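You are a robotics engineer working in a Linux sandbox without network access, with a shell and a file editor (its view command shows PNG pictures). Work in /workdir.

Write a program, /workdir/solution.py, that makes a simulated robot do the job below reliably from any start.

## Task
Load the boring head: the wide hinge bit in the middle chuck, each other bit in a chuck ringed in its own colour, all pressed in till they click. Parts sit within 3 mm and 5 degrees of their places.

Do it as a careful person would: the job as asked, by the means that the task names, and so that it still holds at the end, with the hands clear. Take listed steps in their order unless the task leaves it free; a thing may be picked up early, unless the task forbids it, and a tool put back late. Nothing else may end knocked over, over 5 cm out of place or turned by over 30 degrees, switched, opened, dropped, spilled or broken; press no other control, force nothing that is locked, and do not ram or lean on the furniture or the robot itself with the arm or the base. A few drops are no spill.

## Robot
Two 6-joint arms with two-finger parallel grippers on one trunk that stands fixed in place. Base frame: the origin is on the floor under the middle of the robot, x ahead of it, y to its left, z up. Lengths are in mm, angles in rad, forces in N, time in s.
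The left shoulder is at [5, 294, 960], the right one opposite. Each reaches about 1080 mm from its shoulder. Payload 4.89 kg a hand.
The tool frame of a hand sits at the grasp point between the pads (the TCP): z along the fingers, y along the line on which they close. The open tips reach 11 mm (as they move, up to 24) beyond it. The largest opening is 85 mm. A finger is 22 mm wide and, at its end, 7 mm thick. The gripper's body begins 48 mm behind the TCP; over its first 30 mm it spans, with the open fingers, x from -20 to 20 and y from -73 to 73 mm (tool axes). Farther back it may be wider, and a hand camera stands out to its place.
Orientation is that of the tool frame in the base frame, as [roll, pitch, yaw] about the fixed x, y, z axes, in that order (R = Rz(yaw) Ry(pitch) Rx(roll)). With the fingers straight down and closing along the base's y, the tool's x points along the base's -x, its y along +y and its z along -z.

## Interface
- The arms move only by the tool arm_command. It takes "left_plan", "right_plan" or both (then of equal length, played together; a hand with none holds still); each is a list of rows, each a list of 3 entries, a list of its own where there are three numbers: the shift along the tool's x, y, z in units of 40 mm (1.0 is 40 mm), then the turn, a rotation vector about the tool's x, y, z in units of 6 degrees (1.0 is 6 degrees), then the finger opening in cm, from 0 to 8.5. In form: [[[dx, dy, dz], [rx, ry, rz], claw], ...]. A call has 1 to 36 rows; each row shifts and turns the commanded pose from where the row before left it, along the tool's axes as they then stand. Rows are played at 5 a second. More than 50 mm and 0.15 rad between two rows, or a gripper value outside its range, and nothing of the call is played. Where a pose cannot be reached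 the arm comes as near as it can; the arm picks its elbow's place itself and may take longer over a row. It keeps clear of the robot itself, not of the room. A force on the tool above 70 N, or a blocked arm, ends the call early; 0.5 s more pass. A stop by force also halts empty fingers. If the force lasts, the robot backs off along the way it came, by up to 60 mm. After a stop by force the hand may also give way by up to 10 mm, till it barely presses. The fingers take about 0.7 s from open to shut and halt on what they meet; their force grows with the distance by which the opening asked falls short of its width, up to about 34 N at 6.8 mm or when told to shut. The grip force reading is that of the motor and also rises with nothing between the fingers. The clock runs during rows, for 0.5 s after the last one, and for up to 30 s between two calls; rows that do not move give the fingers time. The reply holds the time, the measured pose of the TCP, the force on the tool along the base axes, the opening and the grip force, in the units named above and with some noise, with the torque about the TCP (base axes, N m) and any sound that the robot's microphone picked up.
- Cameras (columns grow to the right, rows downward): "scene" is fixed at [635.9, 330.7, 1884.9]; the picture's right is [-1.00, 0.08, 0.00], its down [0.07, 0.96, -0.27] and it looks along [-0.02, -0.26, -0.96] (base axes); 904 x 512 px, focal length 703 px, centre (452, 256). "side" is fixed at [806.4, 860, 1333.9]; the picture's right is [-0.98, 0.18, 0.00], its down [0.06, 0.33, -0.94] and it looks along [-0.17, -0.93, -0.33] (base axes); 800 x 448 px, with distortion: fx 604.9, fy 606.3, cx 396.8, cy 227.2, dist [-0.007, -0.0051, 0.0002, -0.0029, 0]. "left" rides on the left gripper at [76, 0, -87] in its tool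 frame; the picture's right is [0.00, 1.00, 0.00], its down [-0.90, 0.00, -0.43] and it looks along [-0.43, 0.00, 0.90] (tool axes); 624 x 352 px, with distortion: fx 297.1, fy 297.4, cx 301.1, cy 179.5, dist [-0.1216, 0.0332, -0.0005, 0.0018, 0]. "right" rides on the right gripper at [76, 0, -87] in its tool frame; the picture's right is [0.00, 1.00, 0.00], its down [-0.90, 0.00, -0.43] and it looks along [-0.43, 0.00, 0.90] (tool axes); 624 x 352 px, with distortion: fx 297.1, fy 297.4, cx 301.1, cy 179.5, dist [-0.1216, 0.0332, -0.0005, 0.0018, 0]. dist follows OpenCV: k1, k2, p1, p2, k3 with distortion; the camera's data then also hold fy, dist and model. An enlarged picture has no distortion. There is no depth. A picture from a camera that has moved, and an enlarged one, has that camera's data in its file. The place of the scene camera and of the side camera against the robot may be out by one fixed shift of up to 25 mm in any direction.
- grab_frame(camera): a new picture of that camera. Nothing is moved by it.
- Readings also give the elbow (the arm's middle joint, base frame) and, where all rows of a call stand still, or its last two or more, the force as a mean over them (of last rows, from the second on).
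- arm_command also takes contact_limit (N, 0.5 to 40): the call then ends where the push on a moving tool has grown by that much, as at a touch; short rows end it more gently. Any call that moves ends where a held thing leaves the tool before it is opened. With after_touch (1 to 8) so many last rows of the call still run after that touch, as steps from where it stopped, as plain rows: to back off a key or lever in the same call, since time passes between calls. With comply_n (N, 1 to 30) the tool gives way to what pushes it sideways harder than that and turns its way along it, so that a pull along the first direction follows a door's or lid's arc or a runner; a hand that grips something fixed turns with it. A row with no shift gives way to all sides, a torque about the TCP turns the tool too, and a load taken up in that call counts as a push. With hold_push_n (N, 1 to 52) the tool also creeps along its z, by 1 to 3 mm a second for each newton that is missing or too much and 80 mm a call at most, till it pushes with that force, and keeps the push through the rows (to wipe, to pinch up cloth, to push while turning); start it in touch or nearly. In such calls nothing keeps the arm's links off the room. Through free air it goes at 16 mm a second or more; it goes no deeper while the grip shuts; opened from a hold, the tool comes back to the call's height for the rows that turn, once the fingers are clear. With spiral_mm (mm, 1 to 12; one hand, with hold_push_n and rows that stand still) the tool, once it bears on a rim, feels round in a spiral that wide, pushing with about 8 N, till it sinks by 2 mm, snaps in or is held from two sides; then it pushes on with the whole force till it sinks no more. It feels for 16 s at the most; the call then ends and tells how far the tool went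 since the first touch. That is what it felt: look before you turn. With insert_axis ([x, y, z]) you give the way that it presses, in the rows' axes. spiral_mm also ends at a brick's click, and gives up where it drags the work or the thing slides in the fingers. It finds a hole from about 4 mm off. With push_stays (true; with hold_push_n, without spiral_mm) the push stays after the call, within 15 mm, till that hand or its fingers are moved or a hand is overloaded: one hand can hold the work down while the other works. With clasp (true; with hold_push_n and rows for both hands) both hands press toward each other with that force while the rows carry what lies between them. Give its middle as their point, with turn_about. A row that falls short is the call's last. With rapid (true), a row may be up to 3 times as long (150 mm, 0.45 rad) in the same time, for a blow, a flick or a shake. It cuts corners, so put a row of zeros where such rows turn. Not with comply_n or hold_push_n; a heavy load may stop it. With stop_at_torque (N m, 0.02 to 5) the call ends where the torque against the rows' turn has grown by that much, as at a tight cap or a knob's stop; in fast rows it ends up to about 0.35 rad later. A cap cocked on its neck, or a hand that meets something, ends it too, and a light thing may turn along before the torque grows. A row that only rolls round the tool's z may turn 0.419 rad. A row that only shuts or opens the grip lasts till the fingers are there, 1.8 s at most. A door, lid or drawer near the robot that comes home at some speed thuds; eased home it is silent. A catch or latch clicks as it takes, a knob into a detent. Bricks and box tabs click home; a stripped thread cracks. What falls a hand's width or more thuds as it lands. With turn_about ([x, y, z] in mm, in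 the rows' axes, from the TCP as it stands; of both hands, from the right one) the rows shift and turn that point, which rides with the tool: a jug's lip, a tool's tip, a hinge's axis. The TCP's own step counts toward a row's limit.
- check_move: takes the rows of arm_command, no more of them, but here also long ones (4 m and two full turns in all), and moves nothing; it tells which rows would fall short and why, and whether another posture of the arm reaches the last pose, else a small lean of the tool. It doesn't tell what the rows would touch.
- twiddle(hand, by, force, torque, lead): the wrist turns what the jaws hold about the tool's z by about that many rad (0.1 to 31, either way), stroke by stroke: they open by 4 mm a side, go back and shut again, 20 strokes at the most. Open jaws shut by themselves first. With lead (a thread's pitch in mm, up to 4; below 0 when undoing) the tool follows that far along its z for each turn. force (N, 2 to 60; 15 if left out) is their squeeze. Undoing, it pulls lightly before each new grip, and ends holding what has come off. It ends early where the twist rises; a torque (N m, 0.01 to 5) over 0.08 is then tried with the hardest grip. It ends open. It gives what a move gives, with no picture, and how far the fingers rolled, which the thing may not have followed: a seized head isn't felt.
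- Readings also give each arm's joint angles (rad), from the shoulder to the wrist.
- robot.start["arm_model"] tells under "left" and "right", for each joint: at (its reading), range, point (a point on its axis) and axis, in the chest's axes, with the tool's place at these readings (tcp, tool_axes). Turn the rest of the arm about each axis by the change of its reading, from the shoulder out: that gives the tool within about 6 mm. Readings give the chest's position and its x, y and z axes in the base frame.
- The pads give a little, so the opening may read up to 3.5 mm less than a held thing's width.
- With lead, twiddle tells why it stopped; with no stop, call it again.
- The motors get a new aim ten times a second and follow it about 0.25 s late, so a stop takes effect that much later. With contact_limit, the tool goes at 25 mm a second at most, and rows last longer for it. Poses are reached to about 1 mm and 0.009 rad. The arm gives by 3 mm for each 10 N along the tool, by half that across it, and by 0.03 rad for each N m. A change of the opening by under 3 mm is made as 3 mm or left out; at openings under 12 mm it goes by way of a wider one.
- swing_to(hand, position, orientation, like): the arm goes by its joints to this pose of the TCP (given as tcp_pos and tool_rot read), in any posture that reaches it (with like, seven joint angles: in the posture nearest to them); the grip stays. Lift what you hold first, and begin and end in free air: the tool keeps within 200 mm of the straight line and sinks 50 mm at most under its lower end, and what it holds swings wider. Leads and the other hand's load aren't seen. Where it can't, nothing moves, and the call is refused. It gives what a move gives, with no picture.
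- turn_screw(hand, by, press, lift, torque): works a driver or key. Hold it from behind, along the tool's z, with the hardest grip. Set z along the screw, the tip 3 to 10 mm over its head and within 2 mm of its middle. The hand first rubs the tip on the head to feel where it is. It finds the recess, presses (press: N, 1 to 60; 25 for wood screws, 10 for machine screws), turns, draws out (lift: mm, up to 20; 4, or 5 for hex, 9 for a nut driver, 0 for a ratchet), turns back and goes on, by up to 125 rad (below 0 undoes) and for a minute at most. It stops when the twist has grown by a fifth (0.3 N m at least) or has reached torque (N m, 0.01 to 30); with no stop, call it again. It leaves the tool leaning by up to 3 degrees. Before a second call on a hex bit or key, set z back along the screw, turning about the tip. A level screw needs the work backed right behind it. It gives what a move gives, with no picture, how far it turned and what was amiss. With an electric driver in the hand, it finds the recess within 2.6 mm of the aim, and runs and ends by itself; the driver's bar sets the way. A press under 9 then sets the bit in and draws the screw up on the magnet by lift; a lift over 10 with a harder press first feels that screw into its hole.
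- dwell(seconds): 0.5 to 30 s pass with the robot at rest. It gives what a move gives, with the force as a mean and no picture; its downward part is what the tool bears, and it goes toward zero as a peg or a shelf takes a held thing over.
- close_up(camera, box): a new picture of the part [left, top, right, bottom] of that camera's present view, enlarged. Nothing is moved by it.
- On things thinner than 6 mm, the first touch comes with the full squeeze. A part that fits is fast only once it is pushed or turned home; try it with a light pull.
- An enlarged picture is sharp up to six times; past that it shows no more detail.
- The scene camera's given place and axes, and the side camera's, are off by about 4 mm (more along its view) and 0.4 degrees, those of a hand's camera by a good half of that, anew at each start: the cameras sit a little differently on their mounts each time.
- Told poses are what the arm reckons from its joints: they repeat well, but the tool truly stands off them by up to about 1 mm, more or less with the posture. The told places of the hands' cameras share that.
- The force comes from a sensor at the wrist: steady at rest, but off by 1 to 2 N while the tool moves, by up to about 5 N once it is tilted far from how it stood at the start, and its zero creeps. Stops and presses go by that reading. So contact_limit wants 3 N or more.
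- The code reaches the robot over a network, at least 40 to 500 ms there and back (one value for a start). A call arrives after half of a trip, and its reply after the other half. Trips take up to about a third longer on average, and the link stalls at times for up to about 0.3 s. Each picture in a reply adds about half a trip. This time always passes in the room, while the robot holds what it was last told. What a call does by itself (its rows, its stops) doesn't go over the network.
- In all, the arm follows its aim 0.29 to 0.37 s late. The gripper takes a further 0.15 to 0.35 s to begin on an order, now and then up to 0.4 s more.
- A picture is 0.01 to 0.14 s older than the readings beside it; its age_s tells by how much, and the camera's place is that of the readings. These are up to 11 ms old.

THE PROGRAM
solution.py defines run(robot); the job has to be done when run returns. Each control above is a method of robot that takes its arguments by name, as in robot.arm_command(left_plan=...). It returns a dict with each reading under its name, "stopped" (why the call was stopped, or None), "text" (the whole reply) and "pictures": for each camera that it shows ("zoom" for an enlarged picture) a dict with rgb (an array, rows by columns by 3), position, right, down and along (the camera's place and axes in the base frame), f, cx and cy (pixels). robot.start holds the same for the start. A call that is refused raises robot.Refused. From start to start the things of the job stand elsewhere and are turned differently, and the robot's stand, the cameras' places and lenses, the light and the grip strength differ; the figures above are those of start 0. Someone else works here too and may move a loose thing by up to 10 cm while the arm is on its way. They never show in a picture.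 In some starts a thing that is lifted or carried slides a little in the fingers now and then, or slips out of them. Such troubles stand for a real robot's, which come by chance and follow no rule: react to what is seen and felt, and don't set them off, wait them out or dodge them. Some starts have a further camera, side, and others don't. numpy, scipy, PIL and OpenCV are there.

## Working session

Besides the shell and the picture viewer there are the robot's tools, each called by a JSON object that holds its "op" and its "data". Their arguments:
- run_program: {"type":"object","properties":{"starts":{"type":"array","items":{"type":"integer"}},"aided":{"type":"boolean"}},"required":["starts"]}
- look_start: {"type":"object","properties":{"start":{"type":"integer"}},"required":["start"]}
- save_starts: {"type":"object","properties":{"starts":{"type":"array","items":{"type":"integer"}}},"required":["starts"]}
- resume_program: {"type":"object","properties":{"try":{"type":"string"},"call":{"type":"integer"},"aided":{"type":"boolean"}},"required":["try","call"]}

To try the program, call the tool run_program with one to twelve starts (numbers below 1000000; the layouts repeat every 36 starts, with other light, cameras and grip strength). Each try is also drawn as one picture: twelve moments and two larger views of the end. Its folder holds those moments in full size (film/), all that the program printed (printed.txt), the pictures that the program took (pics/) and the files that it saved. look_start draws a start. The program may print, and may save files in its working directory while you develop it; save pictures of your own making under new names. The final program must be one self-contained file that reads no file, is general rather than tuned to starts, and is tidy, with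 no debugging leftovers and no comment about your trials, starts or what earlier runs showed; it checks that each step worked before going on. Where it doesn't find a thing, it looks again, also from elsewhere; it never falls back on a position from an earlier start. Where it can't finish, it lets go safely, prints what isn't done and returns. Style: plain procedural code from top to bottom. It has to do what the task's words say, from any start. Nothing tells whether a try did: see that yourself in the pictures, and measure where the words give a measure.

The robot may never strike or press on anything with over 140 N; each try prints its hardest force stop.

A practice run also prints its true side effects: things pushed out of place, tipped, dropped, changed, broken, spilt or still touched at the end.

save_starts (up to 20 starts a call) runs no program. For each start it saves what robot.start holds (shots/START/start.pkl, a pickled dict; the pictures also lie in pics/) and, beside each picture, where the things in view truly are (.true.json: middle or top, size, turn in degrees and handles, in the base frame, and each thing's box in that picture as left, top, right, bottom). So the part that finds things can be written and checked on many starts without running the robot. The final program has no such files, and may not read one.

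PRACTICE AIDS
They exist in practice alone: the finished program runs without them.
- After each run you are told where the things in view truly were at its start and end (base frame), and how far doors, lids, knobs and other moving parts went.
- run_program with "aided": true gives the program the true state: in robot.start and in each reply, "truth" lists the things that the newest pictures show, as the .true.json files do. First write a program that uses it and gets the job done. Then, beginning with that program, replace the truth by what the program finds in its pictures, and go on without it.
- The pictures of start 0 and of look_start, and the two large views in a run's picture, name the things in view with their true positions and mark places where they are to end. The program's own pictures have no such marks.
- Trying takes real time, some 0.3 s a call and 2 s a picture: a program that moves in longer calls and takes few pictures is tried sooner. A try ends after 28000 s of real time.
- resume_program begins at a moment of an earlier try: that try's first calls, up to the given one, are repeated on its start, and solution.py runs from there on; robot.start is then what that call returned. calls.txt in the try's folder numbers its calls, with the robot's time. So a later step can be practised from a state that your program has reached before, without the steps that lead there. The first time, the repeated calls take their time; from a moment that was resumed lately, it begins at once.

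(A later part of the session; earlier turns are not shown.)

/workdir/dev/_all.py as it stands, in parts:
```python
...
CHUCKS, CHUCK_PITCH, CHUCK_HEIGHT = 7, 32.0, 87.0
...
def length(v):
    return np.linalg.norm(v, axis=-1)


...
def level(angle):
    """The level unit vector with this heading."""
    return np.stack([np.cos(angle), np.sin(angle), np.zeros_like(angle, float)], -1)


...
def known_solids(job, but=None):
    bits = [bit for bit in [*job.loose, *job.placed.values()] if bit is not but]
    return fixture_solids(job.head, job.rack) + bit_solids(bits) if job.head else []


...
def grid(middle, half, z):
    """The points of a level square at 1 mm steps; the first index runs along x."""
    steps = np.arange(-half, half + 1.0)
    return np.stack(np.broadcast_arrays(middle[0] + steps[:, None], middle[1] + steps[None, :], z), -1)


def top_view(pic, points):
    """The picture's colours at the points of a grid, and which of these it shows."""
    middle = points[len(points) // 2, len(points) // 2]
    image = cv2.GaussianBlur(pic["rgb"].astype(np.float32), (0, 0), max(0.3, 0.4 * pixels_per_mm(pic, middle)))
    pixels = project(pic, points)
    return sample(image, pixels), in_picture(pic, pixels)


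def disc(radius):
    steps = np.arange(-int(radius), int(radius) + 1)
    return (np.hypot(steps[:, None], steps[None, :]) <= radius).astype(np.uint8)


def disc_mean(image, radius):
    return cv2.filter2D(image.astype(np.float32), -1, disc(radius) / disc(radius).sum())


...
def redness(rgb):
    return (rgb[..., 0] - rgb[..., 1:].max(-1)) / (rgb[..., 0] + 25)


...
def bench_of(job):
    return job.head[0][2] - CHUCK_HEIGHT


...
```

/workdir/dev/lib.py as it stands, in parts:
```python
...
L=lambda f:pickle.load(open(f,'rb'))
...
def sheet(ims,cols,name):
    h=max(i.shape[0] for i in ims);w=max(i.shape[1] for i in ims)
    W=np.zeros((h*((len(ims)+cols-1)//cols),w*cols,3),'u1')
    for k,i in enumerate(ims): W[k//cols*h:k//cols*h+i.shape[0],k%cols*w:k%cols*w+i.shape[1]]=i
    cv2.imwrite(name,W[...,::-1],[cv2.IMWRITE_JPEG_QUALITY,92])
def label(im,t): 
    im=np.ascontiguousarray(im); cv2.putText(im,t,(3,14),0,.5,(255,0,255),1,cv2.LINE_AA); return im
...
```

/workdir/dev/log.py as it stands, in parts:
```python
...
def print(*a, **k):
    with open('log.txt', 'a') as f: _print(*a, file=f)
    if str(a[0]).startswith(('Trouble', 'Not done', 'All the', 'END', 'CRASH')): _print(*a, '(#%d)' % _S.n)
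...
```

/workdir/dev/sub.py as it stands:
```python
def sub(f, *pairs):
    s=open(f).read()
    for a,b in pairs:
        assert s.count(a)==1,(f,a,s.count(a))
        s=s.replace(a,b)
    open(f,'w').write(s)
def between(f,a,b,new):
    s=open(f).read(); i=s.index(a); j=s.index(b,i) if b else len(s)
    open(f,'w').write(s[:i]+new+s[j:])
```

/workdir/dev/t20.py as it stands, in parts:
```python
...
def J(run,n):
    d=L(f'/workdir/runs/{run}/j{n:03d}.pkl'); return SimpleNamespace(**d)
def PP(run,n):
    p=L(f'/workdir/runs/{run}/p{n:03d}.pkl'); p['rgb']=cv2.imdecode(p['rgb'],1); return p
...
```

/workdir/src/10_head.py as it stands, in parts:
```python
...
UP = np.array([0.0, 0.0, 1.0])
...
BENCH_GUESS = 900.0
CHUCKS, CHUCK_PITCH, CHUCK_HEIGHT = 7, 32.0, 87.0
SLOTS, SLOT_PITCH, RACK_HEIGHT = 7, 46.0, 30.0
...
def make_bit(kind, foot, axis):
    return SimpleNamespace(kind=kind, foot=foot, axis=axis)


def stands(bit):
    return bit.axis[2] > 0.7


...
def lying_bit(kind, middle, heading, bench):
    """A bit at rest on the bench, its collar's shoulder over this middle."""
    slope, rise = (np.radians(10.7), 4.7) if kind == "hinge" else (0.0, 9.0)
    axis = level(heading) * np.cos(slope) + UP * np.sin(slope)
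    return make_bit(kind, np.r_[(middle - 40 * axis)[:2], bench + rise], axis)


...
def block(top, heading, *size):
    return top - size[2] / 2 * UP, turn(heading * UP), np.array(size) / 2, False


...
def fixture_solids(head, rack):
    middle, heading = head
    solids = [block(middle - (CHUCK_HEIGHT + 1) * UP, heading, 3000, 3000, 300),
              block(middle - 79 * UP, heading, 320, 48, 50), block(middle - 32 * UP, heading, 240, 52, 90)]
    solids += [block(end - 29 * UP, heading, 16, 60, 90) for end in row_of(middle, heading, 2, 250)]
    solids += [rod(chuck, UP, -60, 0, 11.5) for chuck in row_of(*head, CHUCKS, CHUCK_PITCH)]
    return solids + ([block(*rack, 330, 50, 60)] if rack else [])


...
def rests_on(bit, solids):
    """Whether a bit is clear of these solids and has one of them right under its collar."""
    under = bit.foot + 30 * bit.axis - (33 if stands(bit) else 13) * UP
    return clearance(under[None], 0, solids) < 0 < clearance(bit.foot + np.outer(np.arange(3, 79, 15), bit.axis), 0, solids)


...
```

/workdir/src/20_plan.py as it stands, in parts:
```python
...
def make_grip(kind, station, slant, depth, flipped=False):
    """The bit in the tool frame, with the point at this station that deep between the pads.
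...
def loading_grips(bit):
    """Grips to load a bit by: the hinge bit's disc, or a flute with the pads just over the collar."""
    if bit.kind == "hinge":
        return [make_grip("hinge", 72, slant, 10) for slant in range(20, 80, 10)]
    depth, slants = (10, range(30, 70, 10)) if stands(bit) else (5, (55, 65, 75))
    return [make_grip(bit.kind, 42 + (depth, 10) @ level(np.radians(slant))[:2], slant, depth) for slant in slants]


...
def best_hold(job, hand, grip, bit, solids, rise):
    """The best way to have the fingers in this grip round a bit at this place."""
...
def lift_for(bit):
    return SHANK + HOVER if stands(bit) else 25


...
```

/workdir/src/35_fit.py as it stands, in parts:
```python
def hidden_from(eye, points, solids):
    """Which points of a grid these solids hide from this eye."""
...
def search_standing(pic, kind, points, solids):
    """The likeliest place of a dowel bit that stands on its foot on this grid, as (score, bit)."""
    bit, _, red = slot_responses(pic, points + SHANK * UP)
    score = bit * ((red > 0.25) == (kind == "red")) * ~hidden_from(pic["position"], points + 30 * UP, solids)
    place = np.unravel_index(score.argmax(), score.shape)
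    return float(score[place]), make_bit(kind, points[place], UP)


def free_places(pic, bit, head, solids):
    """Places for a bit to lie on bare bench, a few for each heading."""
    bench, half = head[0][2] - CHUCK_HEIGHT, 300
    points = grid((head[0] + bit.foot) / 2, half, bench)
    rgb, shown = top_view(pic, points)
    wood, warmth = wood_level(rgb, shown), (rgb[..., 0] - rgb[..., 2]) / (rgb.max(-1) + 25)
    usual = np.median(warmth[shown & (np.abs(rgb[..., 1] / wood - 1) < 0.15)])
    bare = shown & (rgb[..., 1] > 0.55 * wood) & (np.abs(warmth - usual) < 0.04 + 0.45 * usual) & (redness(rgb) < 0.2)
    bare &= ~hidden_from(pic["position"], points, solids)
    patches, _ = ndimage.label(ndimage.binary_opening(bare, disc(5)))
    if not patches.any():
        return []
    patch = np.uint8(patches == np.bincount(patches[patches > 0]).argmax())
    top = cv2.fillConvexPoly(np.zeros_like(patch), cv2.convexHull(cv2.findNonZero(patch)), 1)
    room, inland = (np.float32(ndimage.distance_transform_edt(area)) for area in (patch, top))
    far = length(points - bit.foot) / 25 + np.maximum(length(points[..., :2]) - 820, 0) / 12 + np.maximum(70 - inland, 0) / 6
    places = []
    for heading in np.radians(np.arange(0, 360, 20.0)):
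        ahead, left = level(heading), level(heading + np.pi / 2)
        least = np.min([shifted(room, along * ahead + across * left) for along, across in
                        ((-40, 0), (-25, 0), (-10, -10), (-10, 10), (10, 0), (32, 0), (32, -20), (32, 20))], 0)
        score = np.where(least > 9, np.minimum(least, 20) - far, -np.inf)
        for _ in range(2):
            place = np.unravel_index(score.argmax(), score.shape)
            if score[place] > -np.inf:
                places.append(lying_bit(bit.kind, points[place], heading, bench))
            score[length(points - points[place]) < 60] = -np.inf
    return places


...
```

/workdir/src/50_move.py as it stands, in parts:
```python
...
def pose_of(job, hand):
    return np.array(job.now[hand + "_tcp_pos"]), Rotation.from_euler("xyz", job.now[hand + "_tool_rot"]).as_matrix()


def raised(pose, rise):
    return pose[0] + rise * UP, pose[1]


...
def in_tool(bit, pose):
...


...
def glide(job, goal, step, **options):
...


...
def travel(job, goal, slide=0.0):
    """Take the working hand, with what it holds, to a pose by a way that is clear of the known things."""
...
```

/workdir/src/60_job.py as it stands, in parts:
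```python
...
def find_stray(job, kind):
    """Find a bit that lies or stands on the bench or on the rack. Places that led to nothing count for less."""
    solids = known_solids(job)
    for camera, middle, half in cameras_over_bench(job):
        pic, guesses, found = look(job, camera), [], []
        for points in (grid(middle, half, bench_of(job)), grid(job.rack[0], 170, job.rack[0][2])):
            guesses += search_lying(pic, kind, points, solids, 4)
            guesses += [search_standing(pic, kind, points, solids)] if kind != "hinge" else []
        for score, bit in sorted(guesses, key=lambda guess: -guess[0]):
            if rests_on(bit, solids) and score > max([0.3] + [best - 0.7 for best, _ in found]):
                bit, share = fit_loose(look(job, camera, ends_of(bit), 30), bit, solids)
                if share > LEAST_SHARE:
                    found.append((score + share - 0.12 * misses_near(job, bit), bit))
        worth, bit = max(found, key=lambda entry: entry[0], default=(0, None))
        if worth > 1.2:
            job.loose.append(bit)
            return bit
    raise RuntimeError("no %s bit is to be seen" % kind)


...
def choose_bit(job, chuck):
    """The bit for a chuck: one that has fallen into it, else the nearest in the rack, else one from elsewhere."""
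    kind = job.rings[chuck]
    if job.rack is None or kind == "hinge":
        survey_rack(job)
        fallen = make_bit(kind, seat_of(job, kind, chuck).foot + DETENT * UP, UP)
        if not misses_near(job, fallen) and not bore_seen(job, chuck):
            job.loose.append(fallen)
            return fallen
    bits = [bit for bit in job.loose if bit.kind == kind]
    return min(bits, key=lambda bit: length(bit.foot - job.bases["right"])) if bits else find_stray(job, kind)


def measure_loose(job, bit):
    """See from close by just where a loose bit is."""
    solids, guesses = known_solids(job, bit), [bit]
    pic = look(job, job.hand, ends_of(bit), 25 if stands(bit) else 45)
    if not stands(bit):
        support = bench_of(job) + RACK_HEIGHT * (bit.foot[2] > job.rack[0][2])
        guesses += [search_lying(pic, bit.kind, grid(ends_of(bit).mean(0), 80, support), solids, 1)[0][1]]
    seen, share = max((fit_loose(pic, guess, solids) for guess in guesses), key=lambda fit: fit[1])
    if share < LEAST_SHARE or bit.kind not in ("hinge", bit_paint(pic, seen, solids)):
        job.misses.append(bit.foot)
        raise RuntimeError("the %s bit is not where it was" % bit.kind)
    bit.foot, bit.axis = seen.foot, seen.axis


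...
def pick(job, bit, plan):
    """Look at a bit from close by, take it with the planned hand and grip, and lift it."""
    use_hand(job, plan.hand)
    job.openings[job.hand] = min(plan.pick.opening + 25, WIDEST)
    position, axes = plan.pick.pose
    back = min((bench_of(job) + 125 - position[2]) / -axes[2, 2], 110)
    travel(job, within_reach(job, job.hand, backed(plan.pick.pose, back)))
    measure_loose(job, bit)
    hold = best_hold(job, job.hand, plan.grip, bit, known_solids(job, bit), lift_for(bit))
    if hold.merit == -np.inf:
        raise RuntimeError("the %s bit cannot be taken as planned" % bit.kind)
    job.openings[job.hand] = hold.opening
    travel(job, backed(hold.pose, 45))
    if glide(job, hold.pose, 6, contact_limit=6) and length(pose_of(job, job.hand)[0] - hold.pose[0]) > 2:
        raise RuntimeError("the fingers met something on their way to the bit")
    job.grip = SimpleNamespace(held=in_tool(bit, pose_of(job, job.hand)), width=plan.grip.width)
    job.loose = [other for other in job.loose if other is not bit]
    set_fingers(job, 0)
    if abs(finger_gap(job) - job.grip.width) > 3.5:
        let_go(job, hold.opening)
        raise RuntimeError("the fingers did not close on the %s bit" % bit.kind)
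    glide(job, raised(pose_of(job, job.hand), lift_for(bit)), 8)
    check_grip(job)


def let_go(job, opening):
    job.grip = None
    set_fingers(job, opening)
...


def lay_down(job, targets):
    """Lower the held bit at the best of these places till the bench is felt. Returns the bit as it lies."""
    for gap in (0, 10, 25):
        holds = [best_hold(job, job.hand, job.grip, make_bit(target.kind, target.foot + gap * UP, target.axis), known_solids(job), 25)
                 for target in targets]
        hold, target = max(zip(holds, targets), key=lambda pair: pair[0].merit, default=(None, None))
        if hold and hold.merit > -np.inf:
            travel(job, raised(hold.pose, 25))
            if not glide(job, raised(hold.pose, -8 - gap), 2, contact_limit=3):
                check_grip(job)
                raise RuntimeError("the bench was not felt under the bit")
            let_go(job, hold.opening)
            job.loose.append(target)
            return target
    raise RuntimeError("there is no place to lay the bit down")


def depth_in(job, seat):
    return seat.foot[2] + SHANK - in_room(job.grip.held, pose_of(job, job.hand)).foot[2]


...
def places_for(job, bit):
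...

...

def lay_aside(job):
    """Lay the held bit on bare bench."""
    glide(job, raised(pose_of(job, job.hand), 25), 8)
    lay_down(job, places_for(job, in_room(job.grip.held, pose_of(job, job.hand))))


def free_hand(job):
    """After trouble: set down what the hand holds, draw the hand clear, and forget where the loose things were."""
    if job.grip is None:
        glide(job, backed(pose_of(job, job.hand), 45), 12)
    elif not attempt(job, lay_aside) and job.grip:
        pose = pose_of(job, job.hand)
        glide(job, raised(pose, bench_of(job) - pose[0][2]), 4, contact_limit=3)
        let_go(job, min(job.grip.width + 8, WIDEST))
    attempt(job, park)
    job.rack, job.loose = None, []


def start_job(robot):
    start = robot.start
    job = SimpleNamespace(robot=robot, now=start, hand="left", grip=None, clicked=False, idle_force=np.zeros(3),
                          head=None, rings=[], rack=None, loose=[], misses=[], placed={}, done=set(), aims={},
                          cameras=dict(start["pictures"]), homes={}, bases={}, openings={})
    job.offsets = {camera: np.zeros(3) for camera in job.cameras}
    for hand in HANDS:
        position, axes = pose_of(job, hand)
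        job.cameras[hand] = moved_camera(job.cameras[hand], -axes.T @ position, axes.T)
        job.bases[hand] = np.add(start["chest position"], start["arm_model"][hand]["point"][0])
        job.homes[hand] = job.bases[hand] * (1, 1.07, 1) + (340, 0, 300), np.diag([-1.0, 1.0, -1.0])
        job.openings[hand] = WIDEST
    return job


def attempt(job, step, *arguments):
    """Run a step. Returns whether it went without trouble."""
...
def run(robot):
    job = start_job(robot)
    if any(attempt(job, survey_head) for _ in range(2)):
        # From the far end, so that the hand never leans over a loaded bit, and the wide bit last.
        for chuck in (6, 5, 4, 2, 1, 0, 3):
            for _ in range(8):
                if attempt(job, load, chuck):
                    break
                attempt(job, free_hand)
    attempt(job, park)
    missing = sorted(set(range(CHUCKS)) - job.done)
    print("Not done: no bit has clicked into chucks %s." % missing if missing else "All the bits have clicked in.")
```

View /workdir/dev/m.jpg

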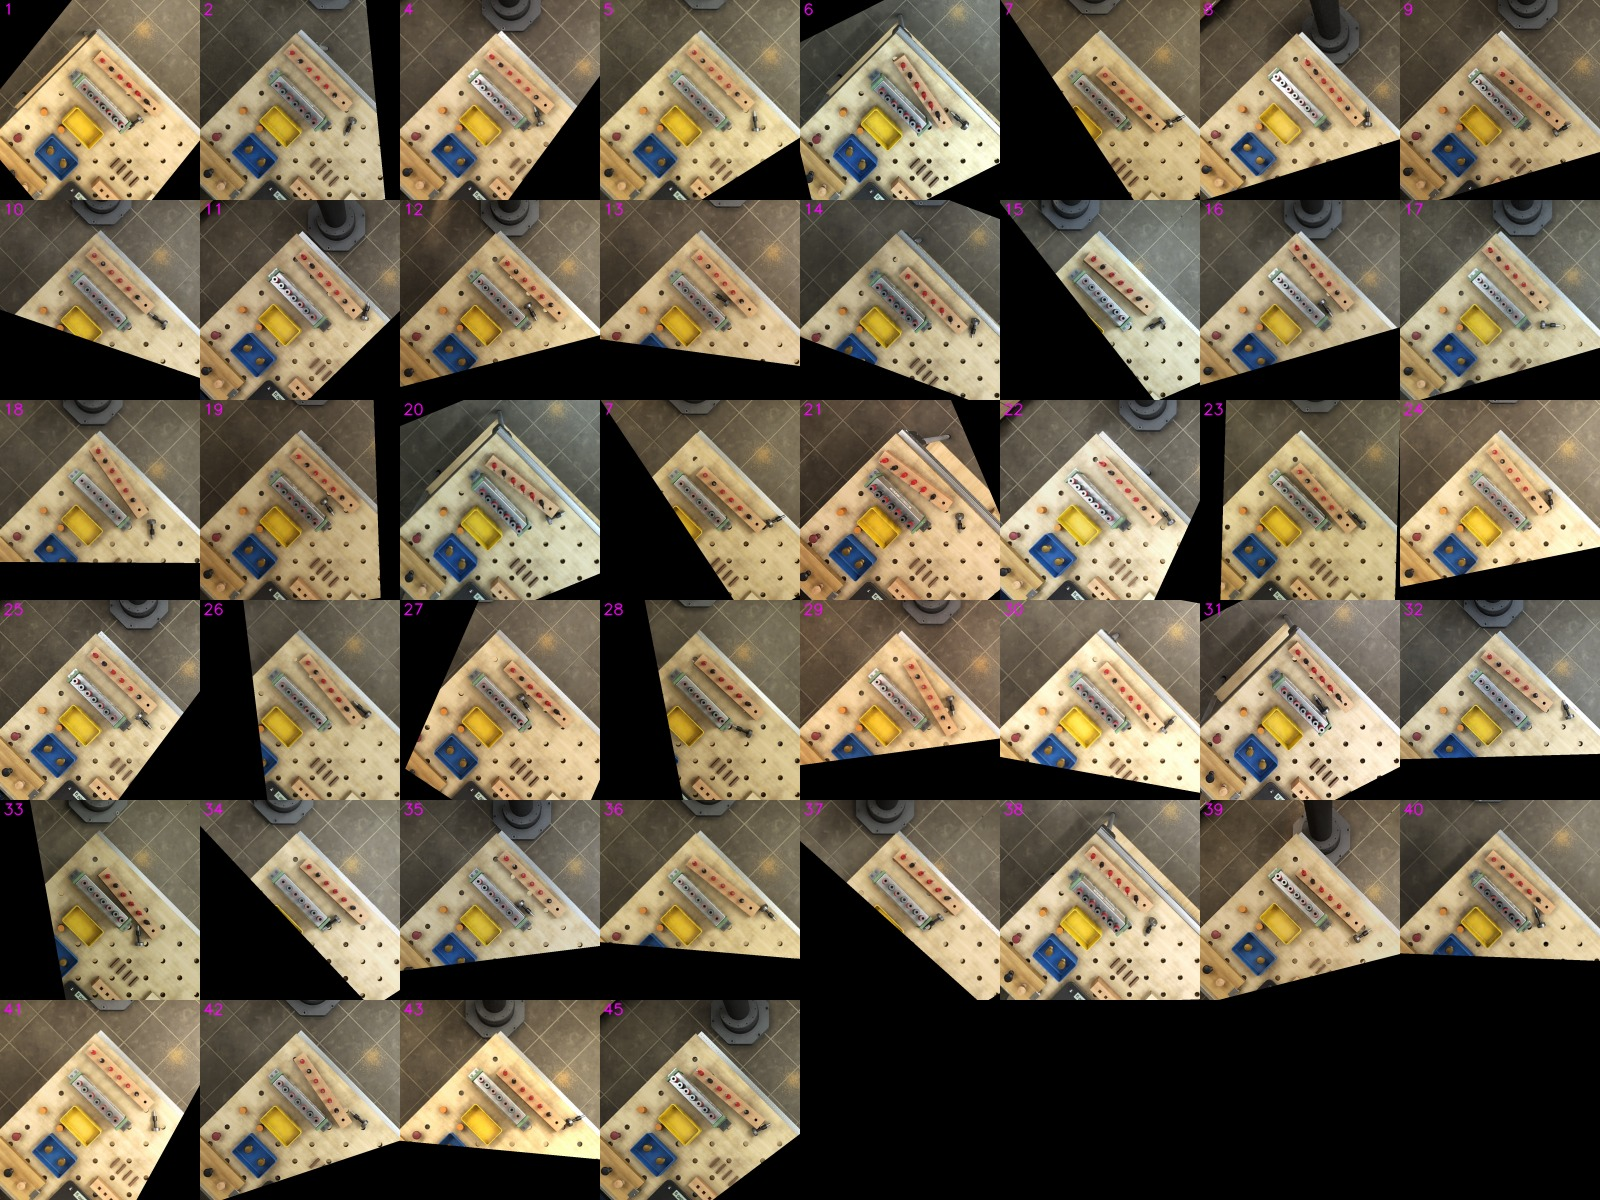

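```bash
cd /workdir && python3 - <<'E'
exec(open('dev/sub.py').read())
F='src/35_fit.py'
between(F,'def free_places(','    far = length(','''def bare_bench(pic, points, head, solids):
    """Over a grid on the bench: the biggest patch that has the colour of the wood round the head."""
    rgb, shown = top_view(pic, points)
    shown &= ~hidden_from(pic["position"], points, solids)
    yellow = disc_mean(rgb[..., 0] - rgb[..., 2], 2)
    warmth = yellow / (rgb.max(-1) + 25)
    sample = shown & (length((points - head[0])[..., :2]) < 150) & (warmth > 0.1) & (redness(rgb) < 0.2)
    if sample.sum() < 500:
        return np.zeros(shown.shape, np.uint8)
    bare = shown & (yellow > 0.7 * np.median(yellow[sample])) & (warmth < 1.5 * np.median(warmth[sample])) & (redness(rgb) < 0.2)
    patches, _ = ndimage.label(ndimage.binary_opening(bare, disc(5)))
    return np.uint8(patches == 1 + np.bincount(patches.ravel(), minlength=2)[1:].argmax())


def free_places(pic, bit, head, solids):
    """Places for a bit to lie on bare bench, well inside its edges; a few for each heading."""
    bench = head[0][2] - CHUCK_HEIGHT
    points = grid((head[0] + bit.foot) / 2, 300, bench)
    patch = bare_bench(pic, points, head, solids)
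    if not patch.any():
        return []
    top = cv2.fillConvexPoly(np.zeros_like(patch), cv2.convexHull(cv2.findNonZero(patch)), 1)
    room, inland = (np.float32(ndimage.distance_transform_edt(area)) for area in (patch, top))
''')
s=open(F).read().replace('sample = shown','usual = shown').replace('if sample.sum()','if usual.sum()').replace('[sample]','[usual]'); open(F,'w').write(s)
E
cat > dev/t22.py <<'E'
__name__='x'; exec(open('/workdir/dev/t20.py').read())
ims=[]
D=sorted(glob.glob('runs/015_*')+glob.glob('runs/020_*')+glob.glob('runs/021_*')+glob.glob('runs/014_*'))
C=[]
for d in D:
    run=d[5:]
    for f in sorted(glob.glob(d+'/p*.pkl')):
        n=int(f[-7:-4]); job=J(run,n)
        if job.rings and len(job.placed)>=5 and L(f)['position'][2]>1700 and L(f)['f']<1000 and job.rack: break
    C.append((run,n))
C+=[('021_start37',118),('021_start41',139),('021_start33',142),('021_start45',142)]
for run,n in C:
    job=J(run,n); p=PP(run,n); pts=grid(job.head[0],330,bench_of(job)); rgb,shown=top_view(p,pts)
    d_=pts-job.head[0]; al=d_@level(job.head[1]); ac=d_@level(job.head[1]+np.pi/2)
    b=bare_bench(p,pts,job.head,known_solids(job))>0
    if not b.any(): print(run,n,'none'); continue
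    print(run[9:],'%.0f/%.0f'%(al[b].min(),ac[b].max()),end='; ')
    im=np.uint8(rgb*shown[...,None]); im[b]=im[b]*0.6+(0,0,100)
    ims.append(label(cv2.resize(im,(200,200),interpolation=cv2.INTER_AREA),run[9:]))
sheet(ims,8,'dev/m.jpg')
E
python3 dev/t22.py
```

```text
1 -202/179; 2 -201/180; 4 -201/178; 5 -201/178; 6 -203/180; 7 -202/180; 8 -202/180; 9 -201/179; 10 -201/178; 11 -201/179; 12 -202/178; 13 -202/179; 14 -200/179; 15 -201/177; 16 -202/178; 17 -202/177; 18 -203/178; 19 -201/179; 20 -203/179; 7 -202/180; 21 -201/184; 22 -203/178; 23 -201/179; 24 -202/178; 25 -202/178; 26 -201/178; 27 -201/178; 28 -201/178; 29 -201/179; 30 -202/179; 31 -204/178; 32 -201/178; 33 -201/178; 34 -201/177; 35 -200/180; 36 -202/178; 37 -202/177; 38 -202/182; 39 -202/179; 40 -201/178; 41 -202/178; 42 -202/179; 43 -202/179; 45 -202/178; 37 -202/178; 41 -202/178; 33 -201/178; 45 -202/178; 
```

View /workdir/dev/m.jpg

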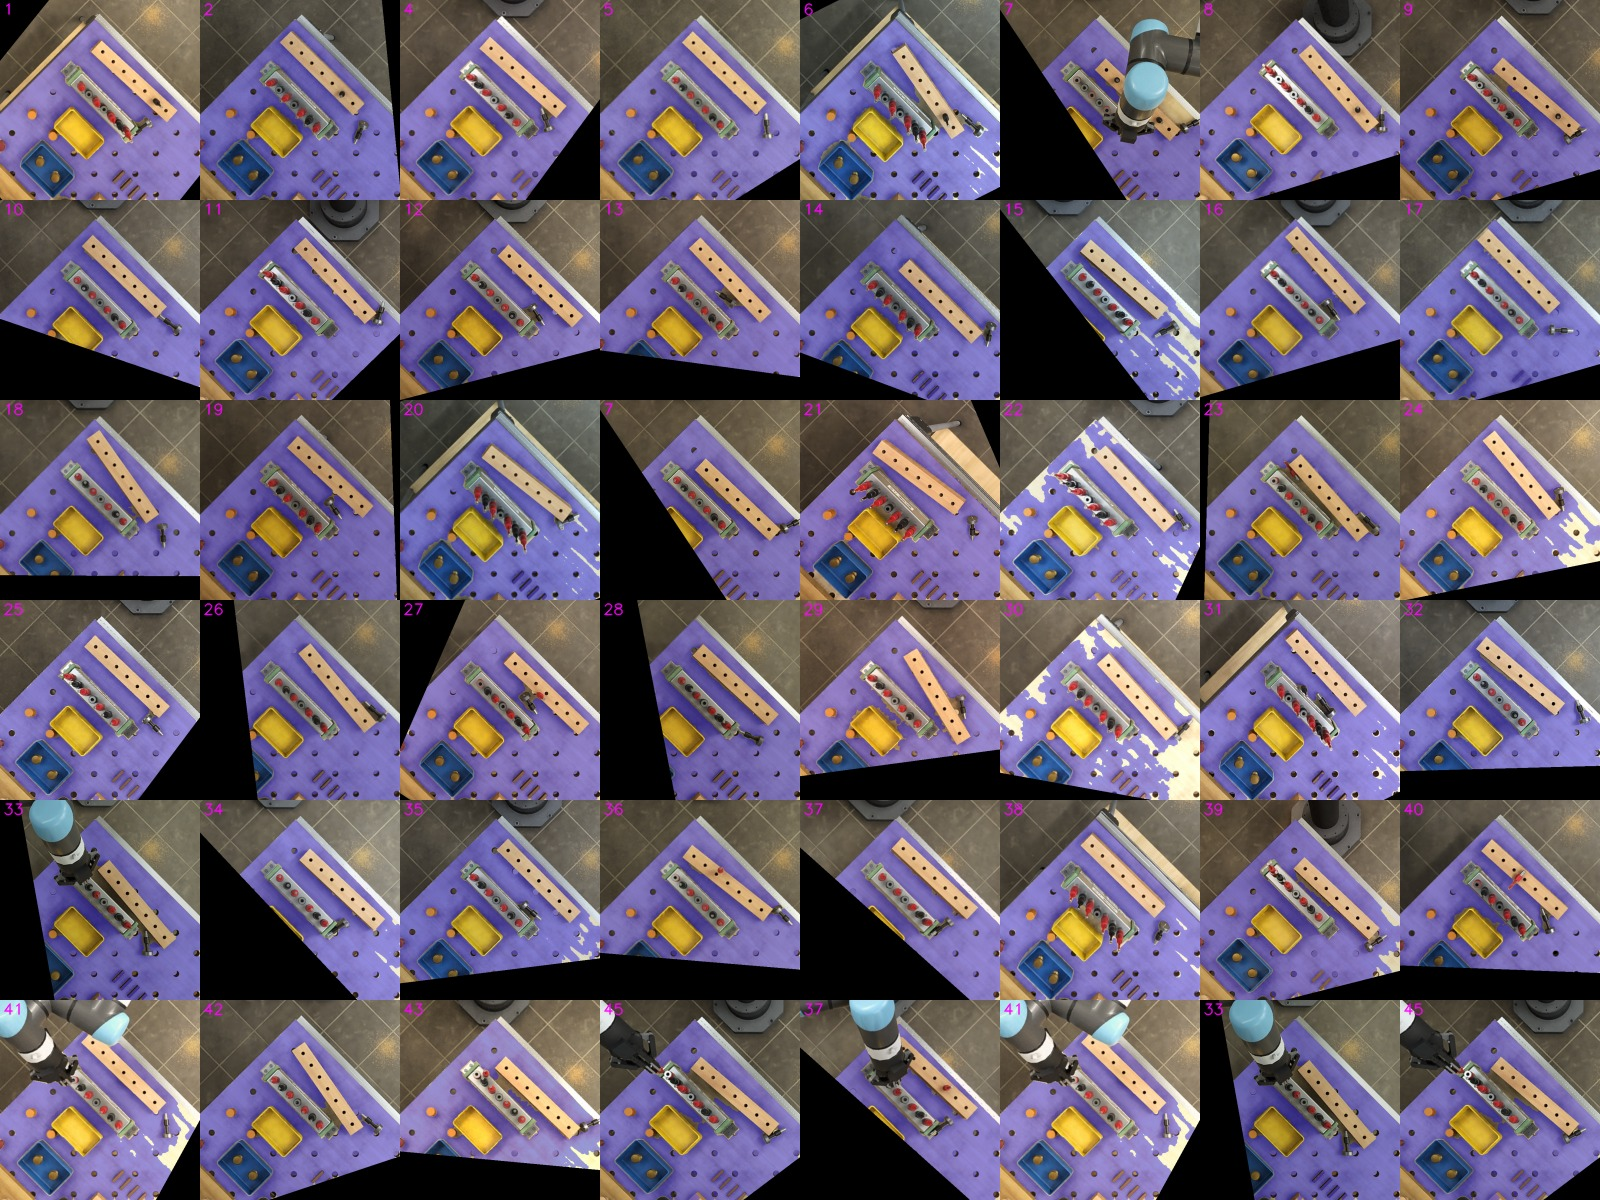

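```bash
cd /workdir && python3 - <<'E'
exec(open('dev/sub.py').read())
F='src/35_fit.py'
between(F,'def bare_bench(','    patches, _ =','''def bare_bench(pic, points, head, solids):
    """Over a grid on the bench: the biggest patch that is as warm in colour as the wood round the head, or paler in glare."""
    rgb, shown = top_view(pic, points)
    shown &= ~hidden_from(pic["position"], points, solids) & (redness(rgb) < 0.2)
    light, warmth = rgb[..., 1], disc_mean(rgb[..., 0] - rgb[..., 2], 2)
    wood = shown & (length((points - head[0])[..., :2]) < 150) & (warmth > 0.1 * (light + 40))
    if wood.sum() < 500:
        return np.zeros(shown.shape, np.uint8)
    light, warmth = light / np.median(light[wood]), warmth / np.median(warmth[wood])
    bare = shown & (light > 0.65) & (warmth * np.maximum(light, 1) ** 3 > 0.7) & (warmth < 1.5 * light)
''')
E
python3 dev/t22.py
```

```text
1 -202/182; 2 -201/180; 4 -201/185; 5 -201/180; 6 -203/180; 7 -201/201; 8 -202/180; 9 -201/182; 10 -201/179; 11 -201/180; 12 -202/186; 13 -202/184; 14 -200/179; 15 -201/178; 16 -202/180; 17 -202/178; 18 -203/182; 19 -200/181; 20 -202/179; 7 -201/201; 21 -201/184; 22 -202/178; 23 -201/181; 24 -202/181; 25 -202/180; 26 -201/179; 27 -201/181; 28 -201/199; 29 -201/201; 30 -202/179; 31 -202/179; 32 -201/182; 33 -202/180; 34 -201/179; 35 -200/180; 36 -202/183; 37 -202/181; 38 -201/182; 39 -202/180; 40 -201/179; 41 -202/182; 42 -202/181; 43 -202/197; 45 -202/180; 37 -202/195; 41 -202/182; 33 -202/180; 45 -202/180; 
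```

View /workdir/dev/m.jpg

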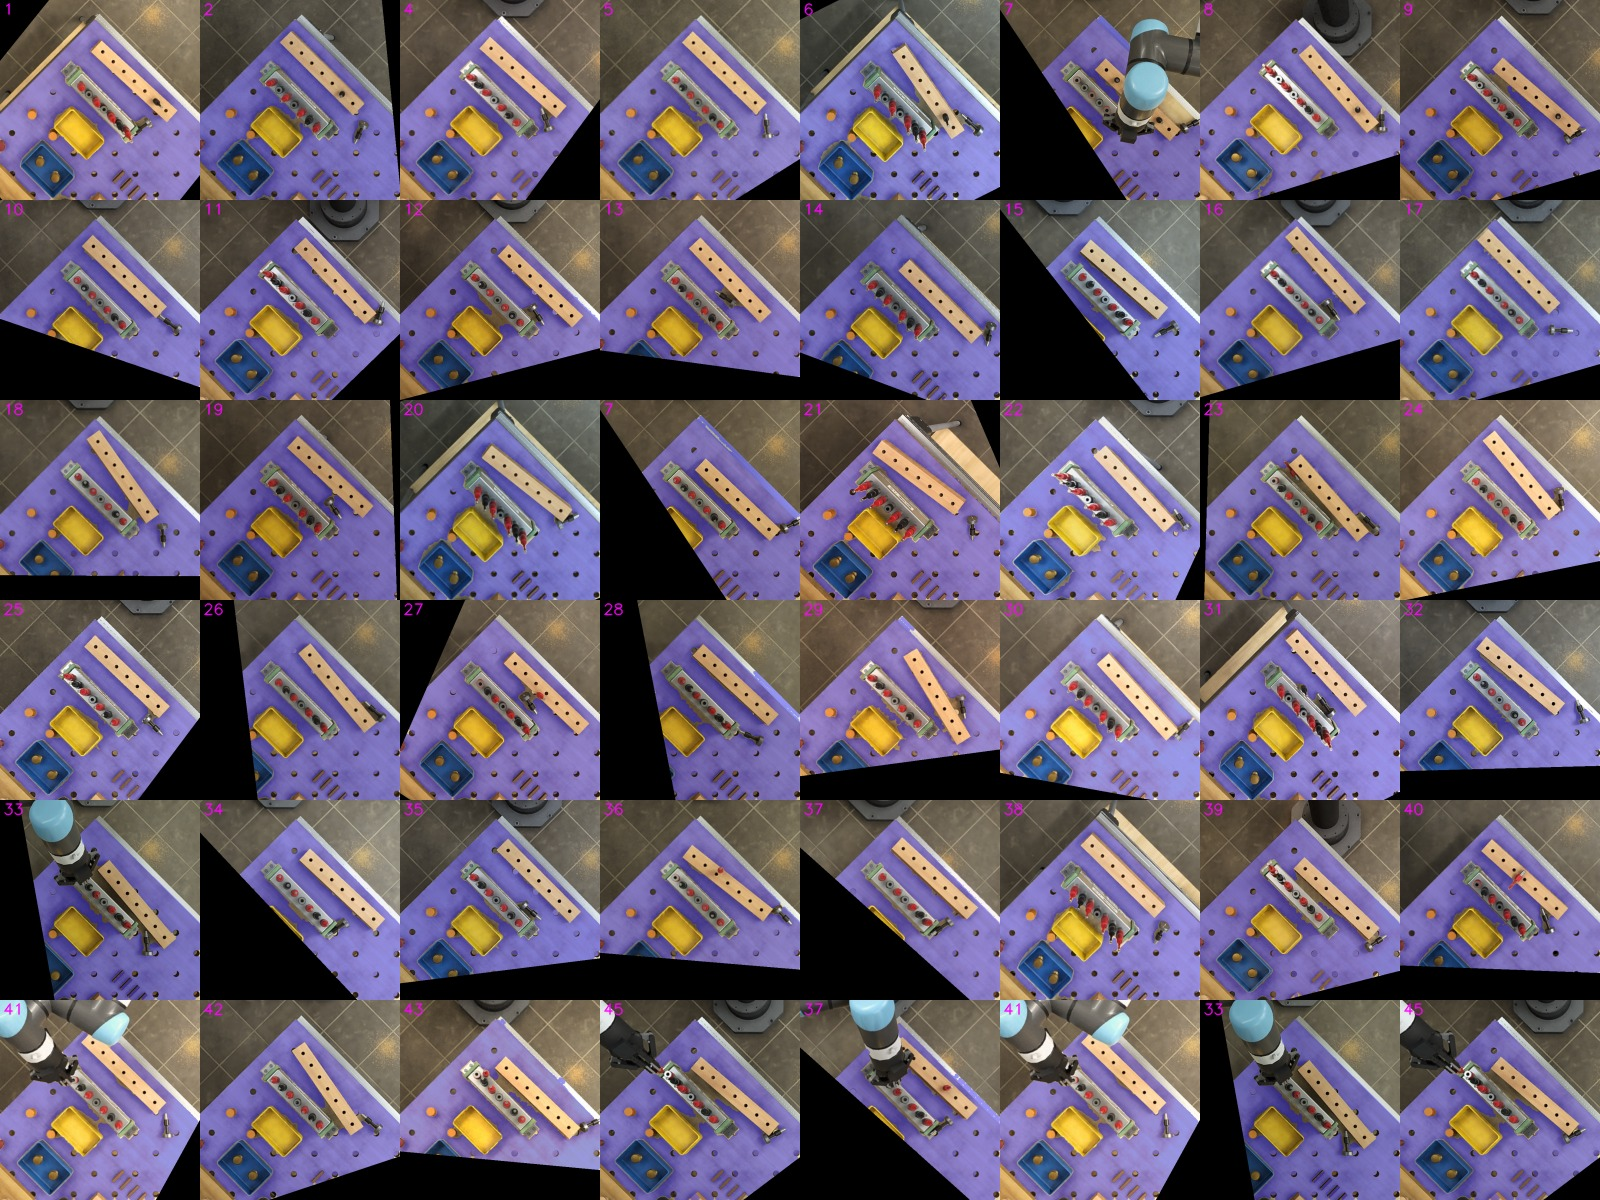

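```bash
cd /workdir && for r in 015_start17 020_start28; do echo == $r; grep -B4 "^Trouble" runs/$r/log.txt | grep -v "^--\|fit #\|PLAN\|lying" | cut -c1-200; grep -c "LOAD" runs/$r/log.txt; done; grep -l "leaves\|left the" runs/*/log.txt
```

```text
== 015_start17
   #195 t364 l rows 8 at [881.7  95.8 947.5] az-33/t18 err [-0.2 -0.9 -0.6] F [-1.  -1.5  0.5] w 26.5/0 contact_limit 
   #196 t366 l rows 0 at [881.7  95.9 947.5] az-33/t18 err  F [-1.1 -1.5  0.2] w 0.0/20  
   #197 t368 l rows 0 at [881.7  95.9 947.5] az-33/t18 err  F [-1.1 -1.3  0.4] w 26.1/0  
   #198 t369 l rows 4 at [870.3 103.8 990.6] az-33/t18 err [0.3 0.4 0.3] F [-1.1 -1.1  0.2] w 26.1/0  
Trouble: the fingers did not close on the hinge bit
   #208 t395 l rows 8 at [954.   73.  928.6] az-38/t40 err [-0.1  0.4  0.3] F [-2.9 -1.7  0.9] w 49.5/0 contact_limit 
   #209 t398 l rows 0 at [954.   73.3 928.6] az-38/t40 err  F [-3.2 -1.5  1.3] w 33.9/27  
   #210 t400 l rows 4 at [954.2  73.2 953.4] az-38/t40 err [ 0.2 -0.1 -0.2] F [-3.1 -3.  -0.2] w 33.9/28  
   #211 t402 l rows 38 at [ 865.2  110.9 1024. ] az-38/t40 err [ 87.6 193.3 -78.9] F [-3.3 -2.6  1.5] w 0.0/23  stopped in row 6 (left hand): the held thing left the tool
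Trouble: the bit is not in the fingers
   #221 t428 l rows 8 at [896.9  89.5 929.2] az-30/t30 err [ 0.4 -0.7  0.1] F [-2.2 -1.8  1.2] w 48.8/0 contact_limit 
   #222 t431 l rows 0 at [896.8  89.5 929.5] az-30/t30 err  F [-2.  -1.8  1.9] w 34.3/28  
   #223 t432 l rows 4 at [896.8  89.7 954.6] az-30/t30 err [0.  0.2 0.1] F [-2.3 -1.  -0.8] w 34.3/28  
   #224 t434 l rows 40 at [ 818.8  122.9 1015.9] az-30/t30 err [ 42.8 205.6 -84.3] F [-2.1 -1.8  0. ] w 0.0/23  stopped in row 5 (left hand): the held thing left the tool
Trouble: the bit is not in the fingers
10
== 020_start28
   #44 t94 r rows 6 at [ 680.1  -79.7 1015.3] az20/t30 err [ 0.1 -0.6 -0.7] F [ 1.1  1.  -0.4] w 21.5/0  
   #45 t97 r rows 8 at [700.8 -70.4 978. ] az20/t30 err [-0.3  1.   0.9] F [ 0.2  1.  -0.2] w 21.5/0 contact_limit 
   #46 t99 r rows 0 at [700.9 -70.6 977.8] az21/t30 err  F [ 0.6  1.7 -0.7] w 7.2/28  
   #47 t101 r rows 7 at [ 700.8  -71.  1031.1] az21/t30 err [-0.1 -0.4  0.3] F [ 0.7  1.4 -1.8] w 0.0/22  stopped in row 8 (right hand): the held thing left the tool
Trouble: the bit is not in the fingers
   #79 t166 r rows 8 at [733.  -38.1 977.6] az20/t30 err [ 0.4 -0.1  0.5] F [ 0.9  0.8 -0.6] w 21.5/0 contact_limit 
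   #80 t168 r rows 0 at [733.  -38.1 977.5] az20/t30 err  F [ 0.9  0.6 -0.6] w 7.5/28  
   #81 t170 r rows 7 at [ 733.4  -38.1 1030.8] az20/t30 err [0.4 0.  0.3] F [ 0.5  1.5 -1.7] w 7.5/28  
   #82 t171 r rows 1 at [ 733.4  -37.8 1050.9] az20/t30 err [0.  0.3 0.1] F [ 1.2  0.7 -0.9] w 7.5/28  
Trouble INJECTED at row 1 of 11 red [739.8 -35.2 982.3]
   #83 t174 r rows 0 at [ 733.3  -37.8 1050.9] az20/t30 err  F [ 0.8  0.9 -0.4] w 16.5/0  
   #84 t176 r rows 0 at [ 733.3  -37.8 1050.9] az20/t30 err  F [ 0.9  0.7 -0.2] w 0.0/23  
Trouble: the bit is not in the fingers
   #160 t318 r rows 6 at [ 775.2   19.1 1016. ] az25/t30 err [-0.1 -0.6 -0. ] F [ 0.7  0.9 -1.2] w 21.5/0  
   #161 t321 r rows 8 at [795.1  29.8 977. ] az25/t30 err [-0.6  0.6 -0.1] F [ 0.6  1.3 -0.6] w 21.5/0 contact_limit 
   #162 t323 r rows 0 at [795.1  29.8 977. ] az25/t30 err  F [ 0.9  1.3 -0.9] w 7.2/28  
   #163 t325 r rows 7 at [ 795.4   30.2 1031.1] az25/t30 err [0.3 0.4 1.1] F [ 0.4  1.9 -1.5] w 0.0/23  stopped in row 8 (right hand): the held thing left the tool
Trouble: the bit is not in the fingers
   #199 t408 l rows 7 at [915.3  79.9 983.9] az-2/t25 err [ 0.2  0.  -0.2] F [ 1.5  0.  -0.9] w 26.4/0  
   #200 t411 l rows 8 at [934.1  79.6 943.6] az-2/t25 err [0.1 0.2 0.4] F [ 0.8  0.1 -1.4] w 26.4/0 contact_limit 
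   #201 t413 l rows 0 at [934.1  79.7 943.4] az-2/t25 err  F [ 1.5  0.6 -1.2] w 11.9/27  
   #202 t414 l rows 4 at [934.   79.5 968.5] az-2/t25 err [-0.1 -0.2  0.1] F [ 1.3  0.1 -1.4] w 0.0/20  stopped in row 5 (left hand): the held thing left the tool
Trouble: the bit is not in the fingers
   #213 t447 l rows 8 at [938.2  77.1 946. ] az-0/t24 err [ 0.4  0.  -0.1] F [ 0.7  0.  -0.5] w 26.1/0 contact_limit 
   #214 t449 l rows 0 at [938.2  77.  946.1] az1/t24 err  F [ 1.1  0.2 -0.8] w 11.9/28  
   #215 t451 l rows 4 at [938.6  76.8 970.5] az1/t24 err [ 0.4 -0.2 -0.6] F [ 1.4  0.2 -1.9] w 11.9/28  
   #216 t452 l rows 36 at [ 916.8   78.6 1000.5] az0/t24 err [260.5 278.3  28.2] F [ 1.2  0.2 -1.6] w 0.0/21  stopped in row 4 (left hand): the held thing left the tool
Trouble: the bit is not in the fingers
   #237 t521 r rows 8 at [ 582.7 -140.3  955.1] az-20/t50 err [-0.1  0.5 -0.6] F [ 2.1  1.2 -2.3] w 48.7/0  
   #238 t523 r rows 8 at [ 615.4 -152.   926.9] az-20/t50 err [0.3 0.3 0.3] F [ 2.9  0.8 -2.6] w 48.7/0 contact_limit 
   #239 t525 r rows 0 at [ 615.2 -152.   927. ] az-20/t50 err  F [ 3.2  0.8 -2.2] w 33.6/28  
   #240 t528 r rows 4 at [ 615.8 -152.1  958.1] az-20/t50 err [ 0.6 -0.1  6.1] F [4.  1.6 6.9] w 0.0/18  stopped in row 5 (right hand): the held thing left the tool
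Trouble: the bit is not in the fingers
13
runs/015_start17/log.txt
runs/020_start28/log.txt
```

```bash
cd /workdir && python3 - <<'E'
exec(open('dev/sub.py').read())
V='src/30_vision.py'; F='src/35_fit.py'; Jb='src/60_job.py'; P='src/20_plan.py'; H='src/10_head.py'; M='src/50_move.py'
sub(P,('''    depth, slants = (10, range(30, 70, 10)) if stands(bit) else (5, (55, 65, 75))
    return [make_grip(bit.kind, 42 + (depth''','''    lowest, depth, slants = (42, 10, range(30, 70, 10)) if stands(bit) else (46, 5, (55, 65, 75))
    return [make_grip(bit.kind, lowest + (depth'''))
sub(H,('CHUCKS, CHUCK_PITCH, CHUCK_HEIGHT = 7, 32.0, 87.0','CHUCKS, CHUCK_PITCH, CHUCK_HEIGHT, CHUCK_LENGTH = 7, 32.0, 87.0, 32.0'),
('block(middle - 32 * UP, heading','block(middle - CHUCK_LENGTH * UP, heading'))
sub(Jb,('''        for points in (grid(middle, half, bench_of(job)), grid(job.rack[0], 170, job.rack[0][2])):
''','''        for points in (grid(middle, half, bench_of(job)), grid(job.rack[0], 170, job.rack[0][2]),
                       grid(job.head[0], 130, job.head[0][2] - CHUCK_LENGTH)):
'''),
('lies or stands on the bench or on the rack. Places','lies or stands on the bench, the rack or the head. Places'),
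('''    raise RuntimeError("no %s bit is to be seen" % kind)''','''    job.patience -= 6
    raise RuntimeError("no %s bit is to be seen" % kind)'''),
('''    return min(bits, key=lambda bit: length(bit.foot - job.bases["right"])) if bits else find_stray(job, kind)
''','''    if bits:
        return min(bits, key=lambda bit: length(bit.foot - job.bases["right"]))
    if kind != "hinge":
        # The hinge bit has the same stem: it is found first, so that it is not taken for a dowel bit.
        attempt(job, find_stray, "hinge")
    return find_stray(job, kind)
'''),
('''        support = bench_of(job) + RACK_HEIGHT * (bit.foot[2] > job.rack[0][2])
''','''        support = bit.foot[2] - lying_bit(bit.kind, bit.foot, 0.0, 0.0).foot[2]
'''),
('''job.grip = SimpleNamespace(held=in_tool(bit, pose_of(job, job.hand)), width=plan.grip.width)''','''job.grip = SimpleNamespace(held=in_tool(bit, pose_of(job, job.hand)), width=plan.grip.width, origin=bit)'''),
('''        job.misses.append(bit.foot)
        raise RuntimeError("there is no way''','''        job.misses.append(bit.foot)
        job.patience -= 3
        raise RuntimeError("there is no way'''),
('''            for _ in range(8):
                if attempt(job, load, chuck):
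                    break
                attempt(job, free_hand)
''','''            job.patience = 14
            while job.patience > 0 and not job.grip and not attempt(job, load, chuck):
                job.patience -= 1
                attempt(job, free_hand)
'''),
('''done=set(), aims={},''','''done=set(), aims={}, patience=0,'''),
)
between(Jb,'def lay_down(','def depth_in(','''def lay_down(job, targets):
    """Lower the held bit at the best of these places till it is felt to rest. Returns the bit as it is left."""
    start = pose_of(job, job.hand)
    for gap in (0, 10, 25):
        holds = [best_hold(job, job.hand, job.grip, make_bit(target.kind, target.foot + gap * UP, target.axis),
                           known_solids(job), lift_for(target)) for target in targets]
        hold, target = max(zip(holds, targets), key=lambda pair: pair[0].merit, default=(None, None))
        if hold and hold.merit > -np.inf:
            travel(job, raised(hold.pose, lift_for(target)))
            if not glide(job, raised(hold.pose, -8 - gap), 2, contact_limit=3):
                travel(job, start)
                raise RuntimeError("nothing was felt under the bit")
            let_go(job, hold.opening)
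            job.loose.append(target)
            return target
    raise RuntimeError("there is no place to lay the bit down")


''')
between(Jb,'def lay_aside(','def free_hand(','''def put_back(job):
    """Return the held bit to where it was taken; if it is held too badly for that, lay it on bare bench."""
    glide(job, raised(pose_of(job, job.hand), 25), 8)
    origin = job.grip.origin
    returnable = best_hold(job, job.hand, job.grip, origin, known_solids(job), lift_for(origin)).merit > -np.inf
    lay_down(job, [origin] if returnable else places_for(job, origin))


''')
sub(Jb,('attempt(job, lay_aside)','attempt(job, put_back)'))
E
sed -n '/^def free_hand/,$p' src/60_job.py; cat >> dev/t17.py <<'E'
job=J('021_start43',150); pic=PP('021_start43',[n for n in range(149,160) if glob.glob('runs/021_start43/p%03d.pkl'%n)][0]); 
job.rack=J('021_start43',140).rack; solids=known_solids(job); print(pic['position'],pic['f'])
s,b=search_standing(pic,'red',grid(job.head[0],130,job.head[0][2]-32),solids); print(s,b,rests_on(b,solids))
E
python3 dev/t17.py | tail -2
```

```text
def free_hand(job):
    """After trouble: set down what the hand holds, draw the hand clear, and forget where the loose things were."""
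    if job.grip is None:
        glide(job, backed(pose_of(job, job.hand), 45), 12)
    elif not attempt(job, put_back) and job.grip:
        pose = pose_of(job, job.hand)
        glide(job, raised(pose, bench_of(job) - pose[0][2]), 4, contact_limit=3)
        let_go(job, min(job.grip.width + 8, WIDEST))
    attempt(job, park)
    job.rack, job.loose = None, []


def start_job(robot):
    start = robot.start
    job = SimpleNamespace(robot=robot, now=start, hand="left", grip=None, clicked=False, idle_force=np.zeros(3),
                          head=None, rings=[], rack=None, loose=[], misses=[], placed={}, done=set(), aims={}, patience=0,
                          cameras=dict(start["pictures"]), homes={}, bases={}, openings={})
    job.offsets = {camera: np.zeros(3) for camera in job.cameras}
    for hand in HANDS:
        position, axes = pose_of(job, hand)
        job.cameras[hand] = moved_camera(job.cameras[hand], -axes.T @ position, axes.T)
        job.bases[hand] = np.add(start["chest position"], start["arm_model"][hand]["point"][0])
        job.homes[hand] = job.bases[hand] * (1, 1.07, 1) + (340, 0, 300), np.diag([-1.0, 1.0, -1.0])
        job.openings[hand] = WIDEST
    return job


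def attempt(job, step, *arguments):
    """Run a step. Returns whether it went without trouble."""
    try:
        step(job, *arguments)
        return True
    except (RuntimeError, job.robot.Refused) as trouble:
        print("Trouble:", trouble)
        return False


def run(robot):
    job = start_job(robot)
    if any(attempt(job, survey_head) for _ in range(2)):
        # From the far end, so that the hand never leans over a loaded bit, and the wide bit last.
        for chuck in (6, 5, 4, 2, 1, 0, 3):
            job.patience = 14
            while job.patience > 0 and not job.grip and not attempt(job, load, chuck):
                job.patience -= 1
                attempt(job, free_hand)
    attempt(job, park)
    missing = sorted(set(range(CHUCKS)) - job.done)
    print("Not done: no bit has clicked into chucks %s." % missing if missing else "All the bits have clicked in.")
[ 885.38   89.31 1847.1 ] 575.1
0.909208357334137 namespace(kind='red', foot=array([717.4 ,  23.31, 954.72]), axis=array([0., 0., 1.])) True
```

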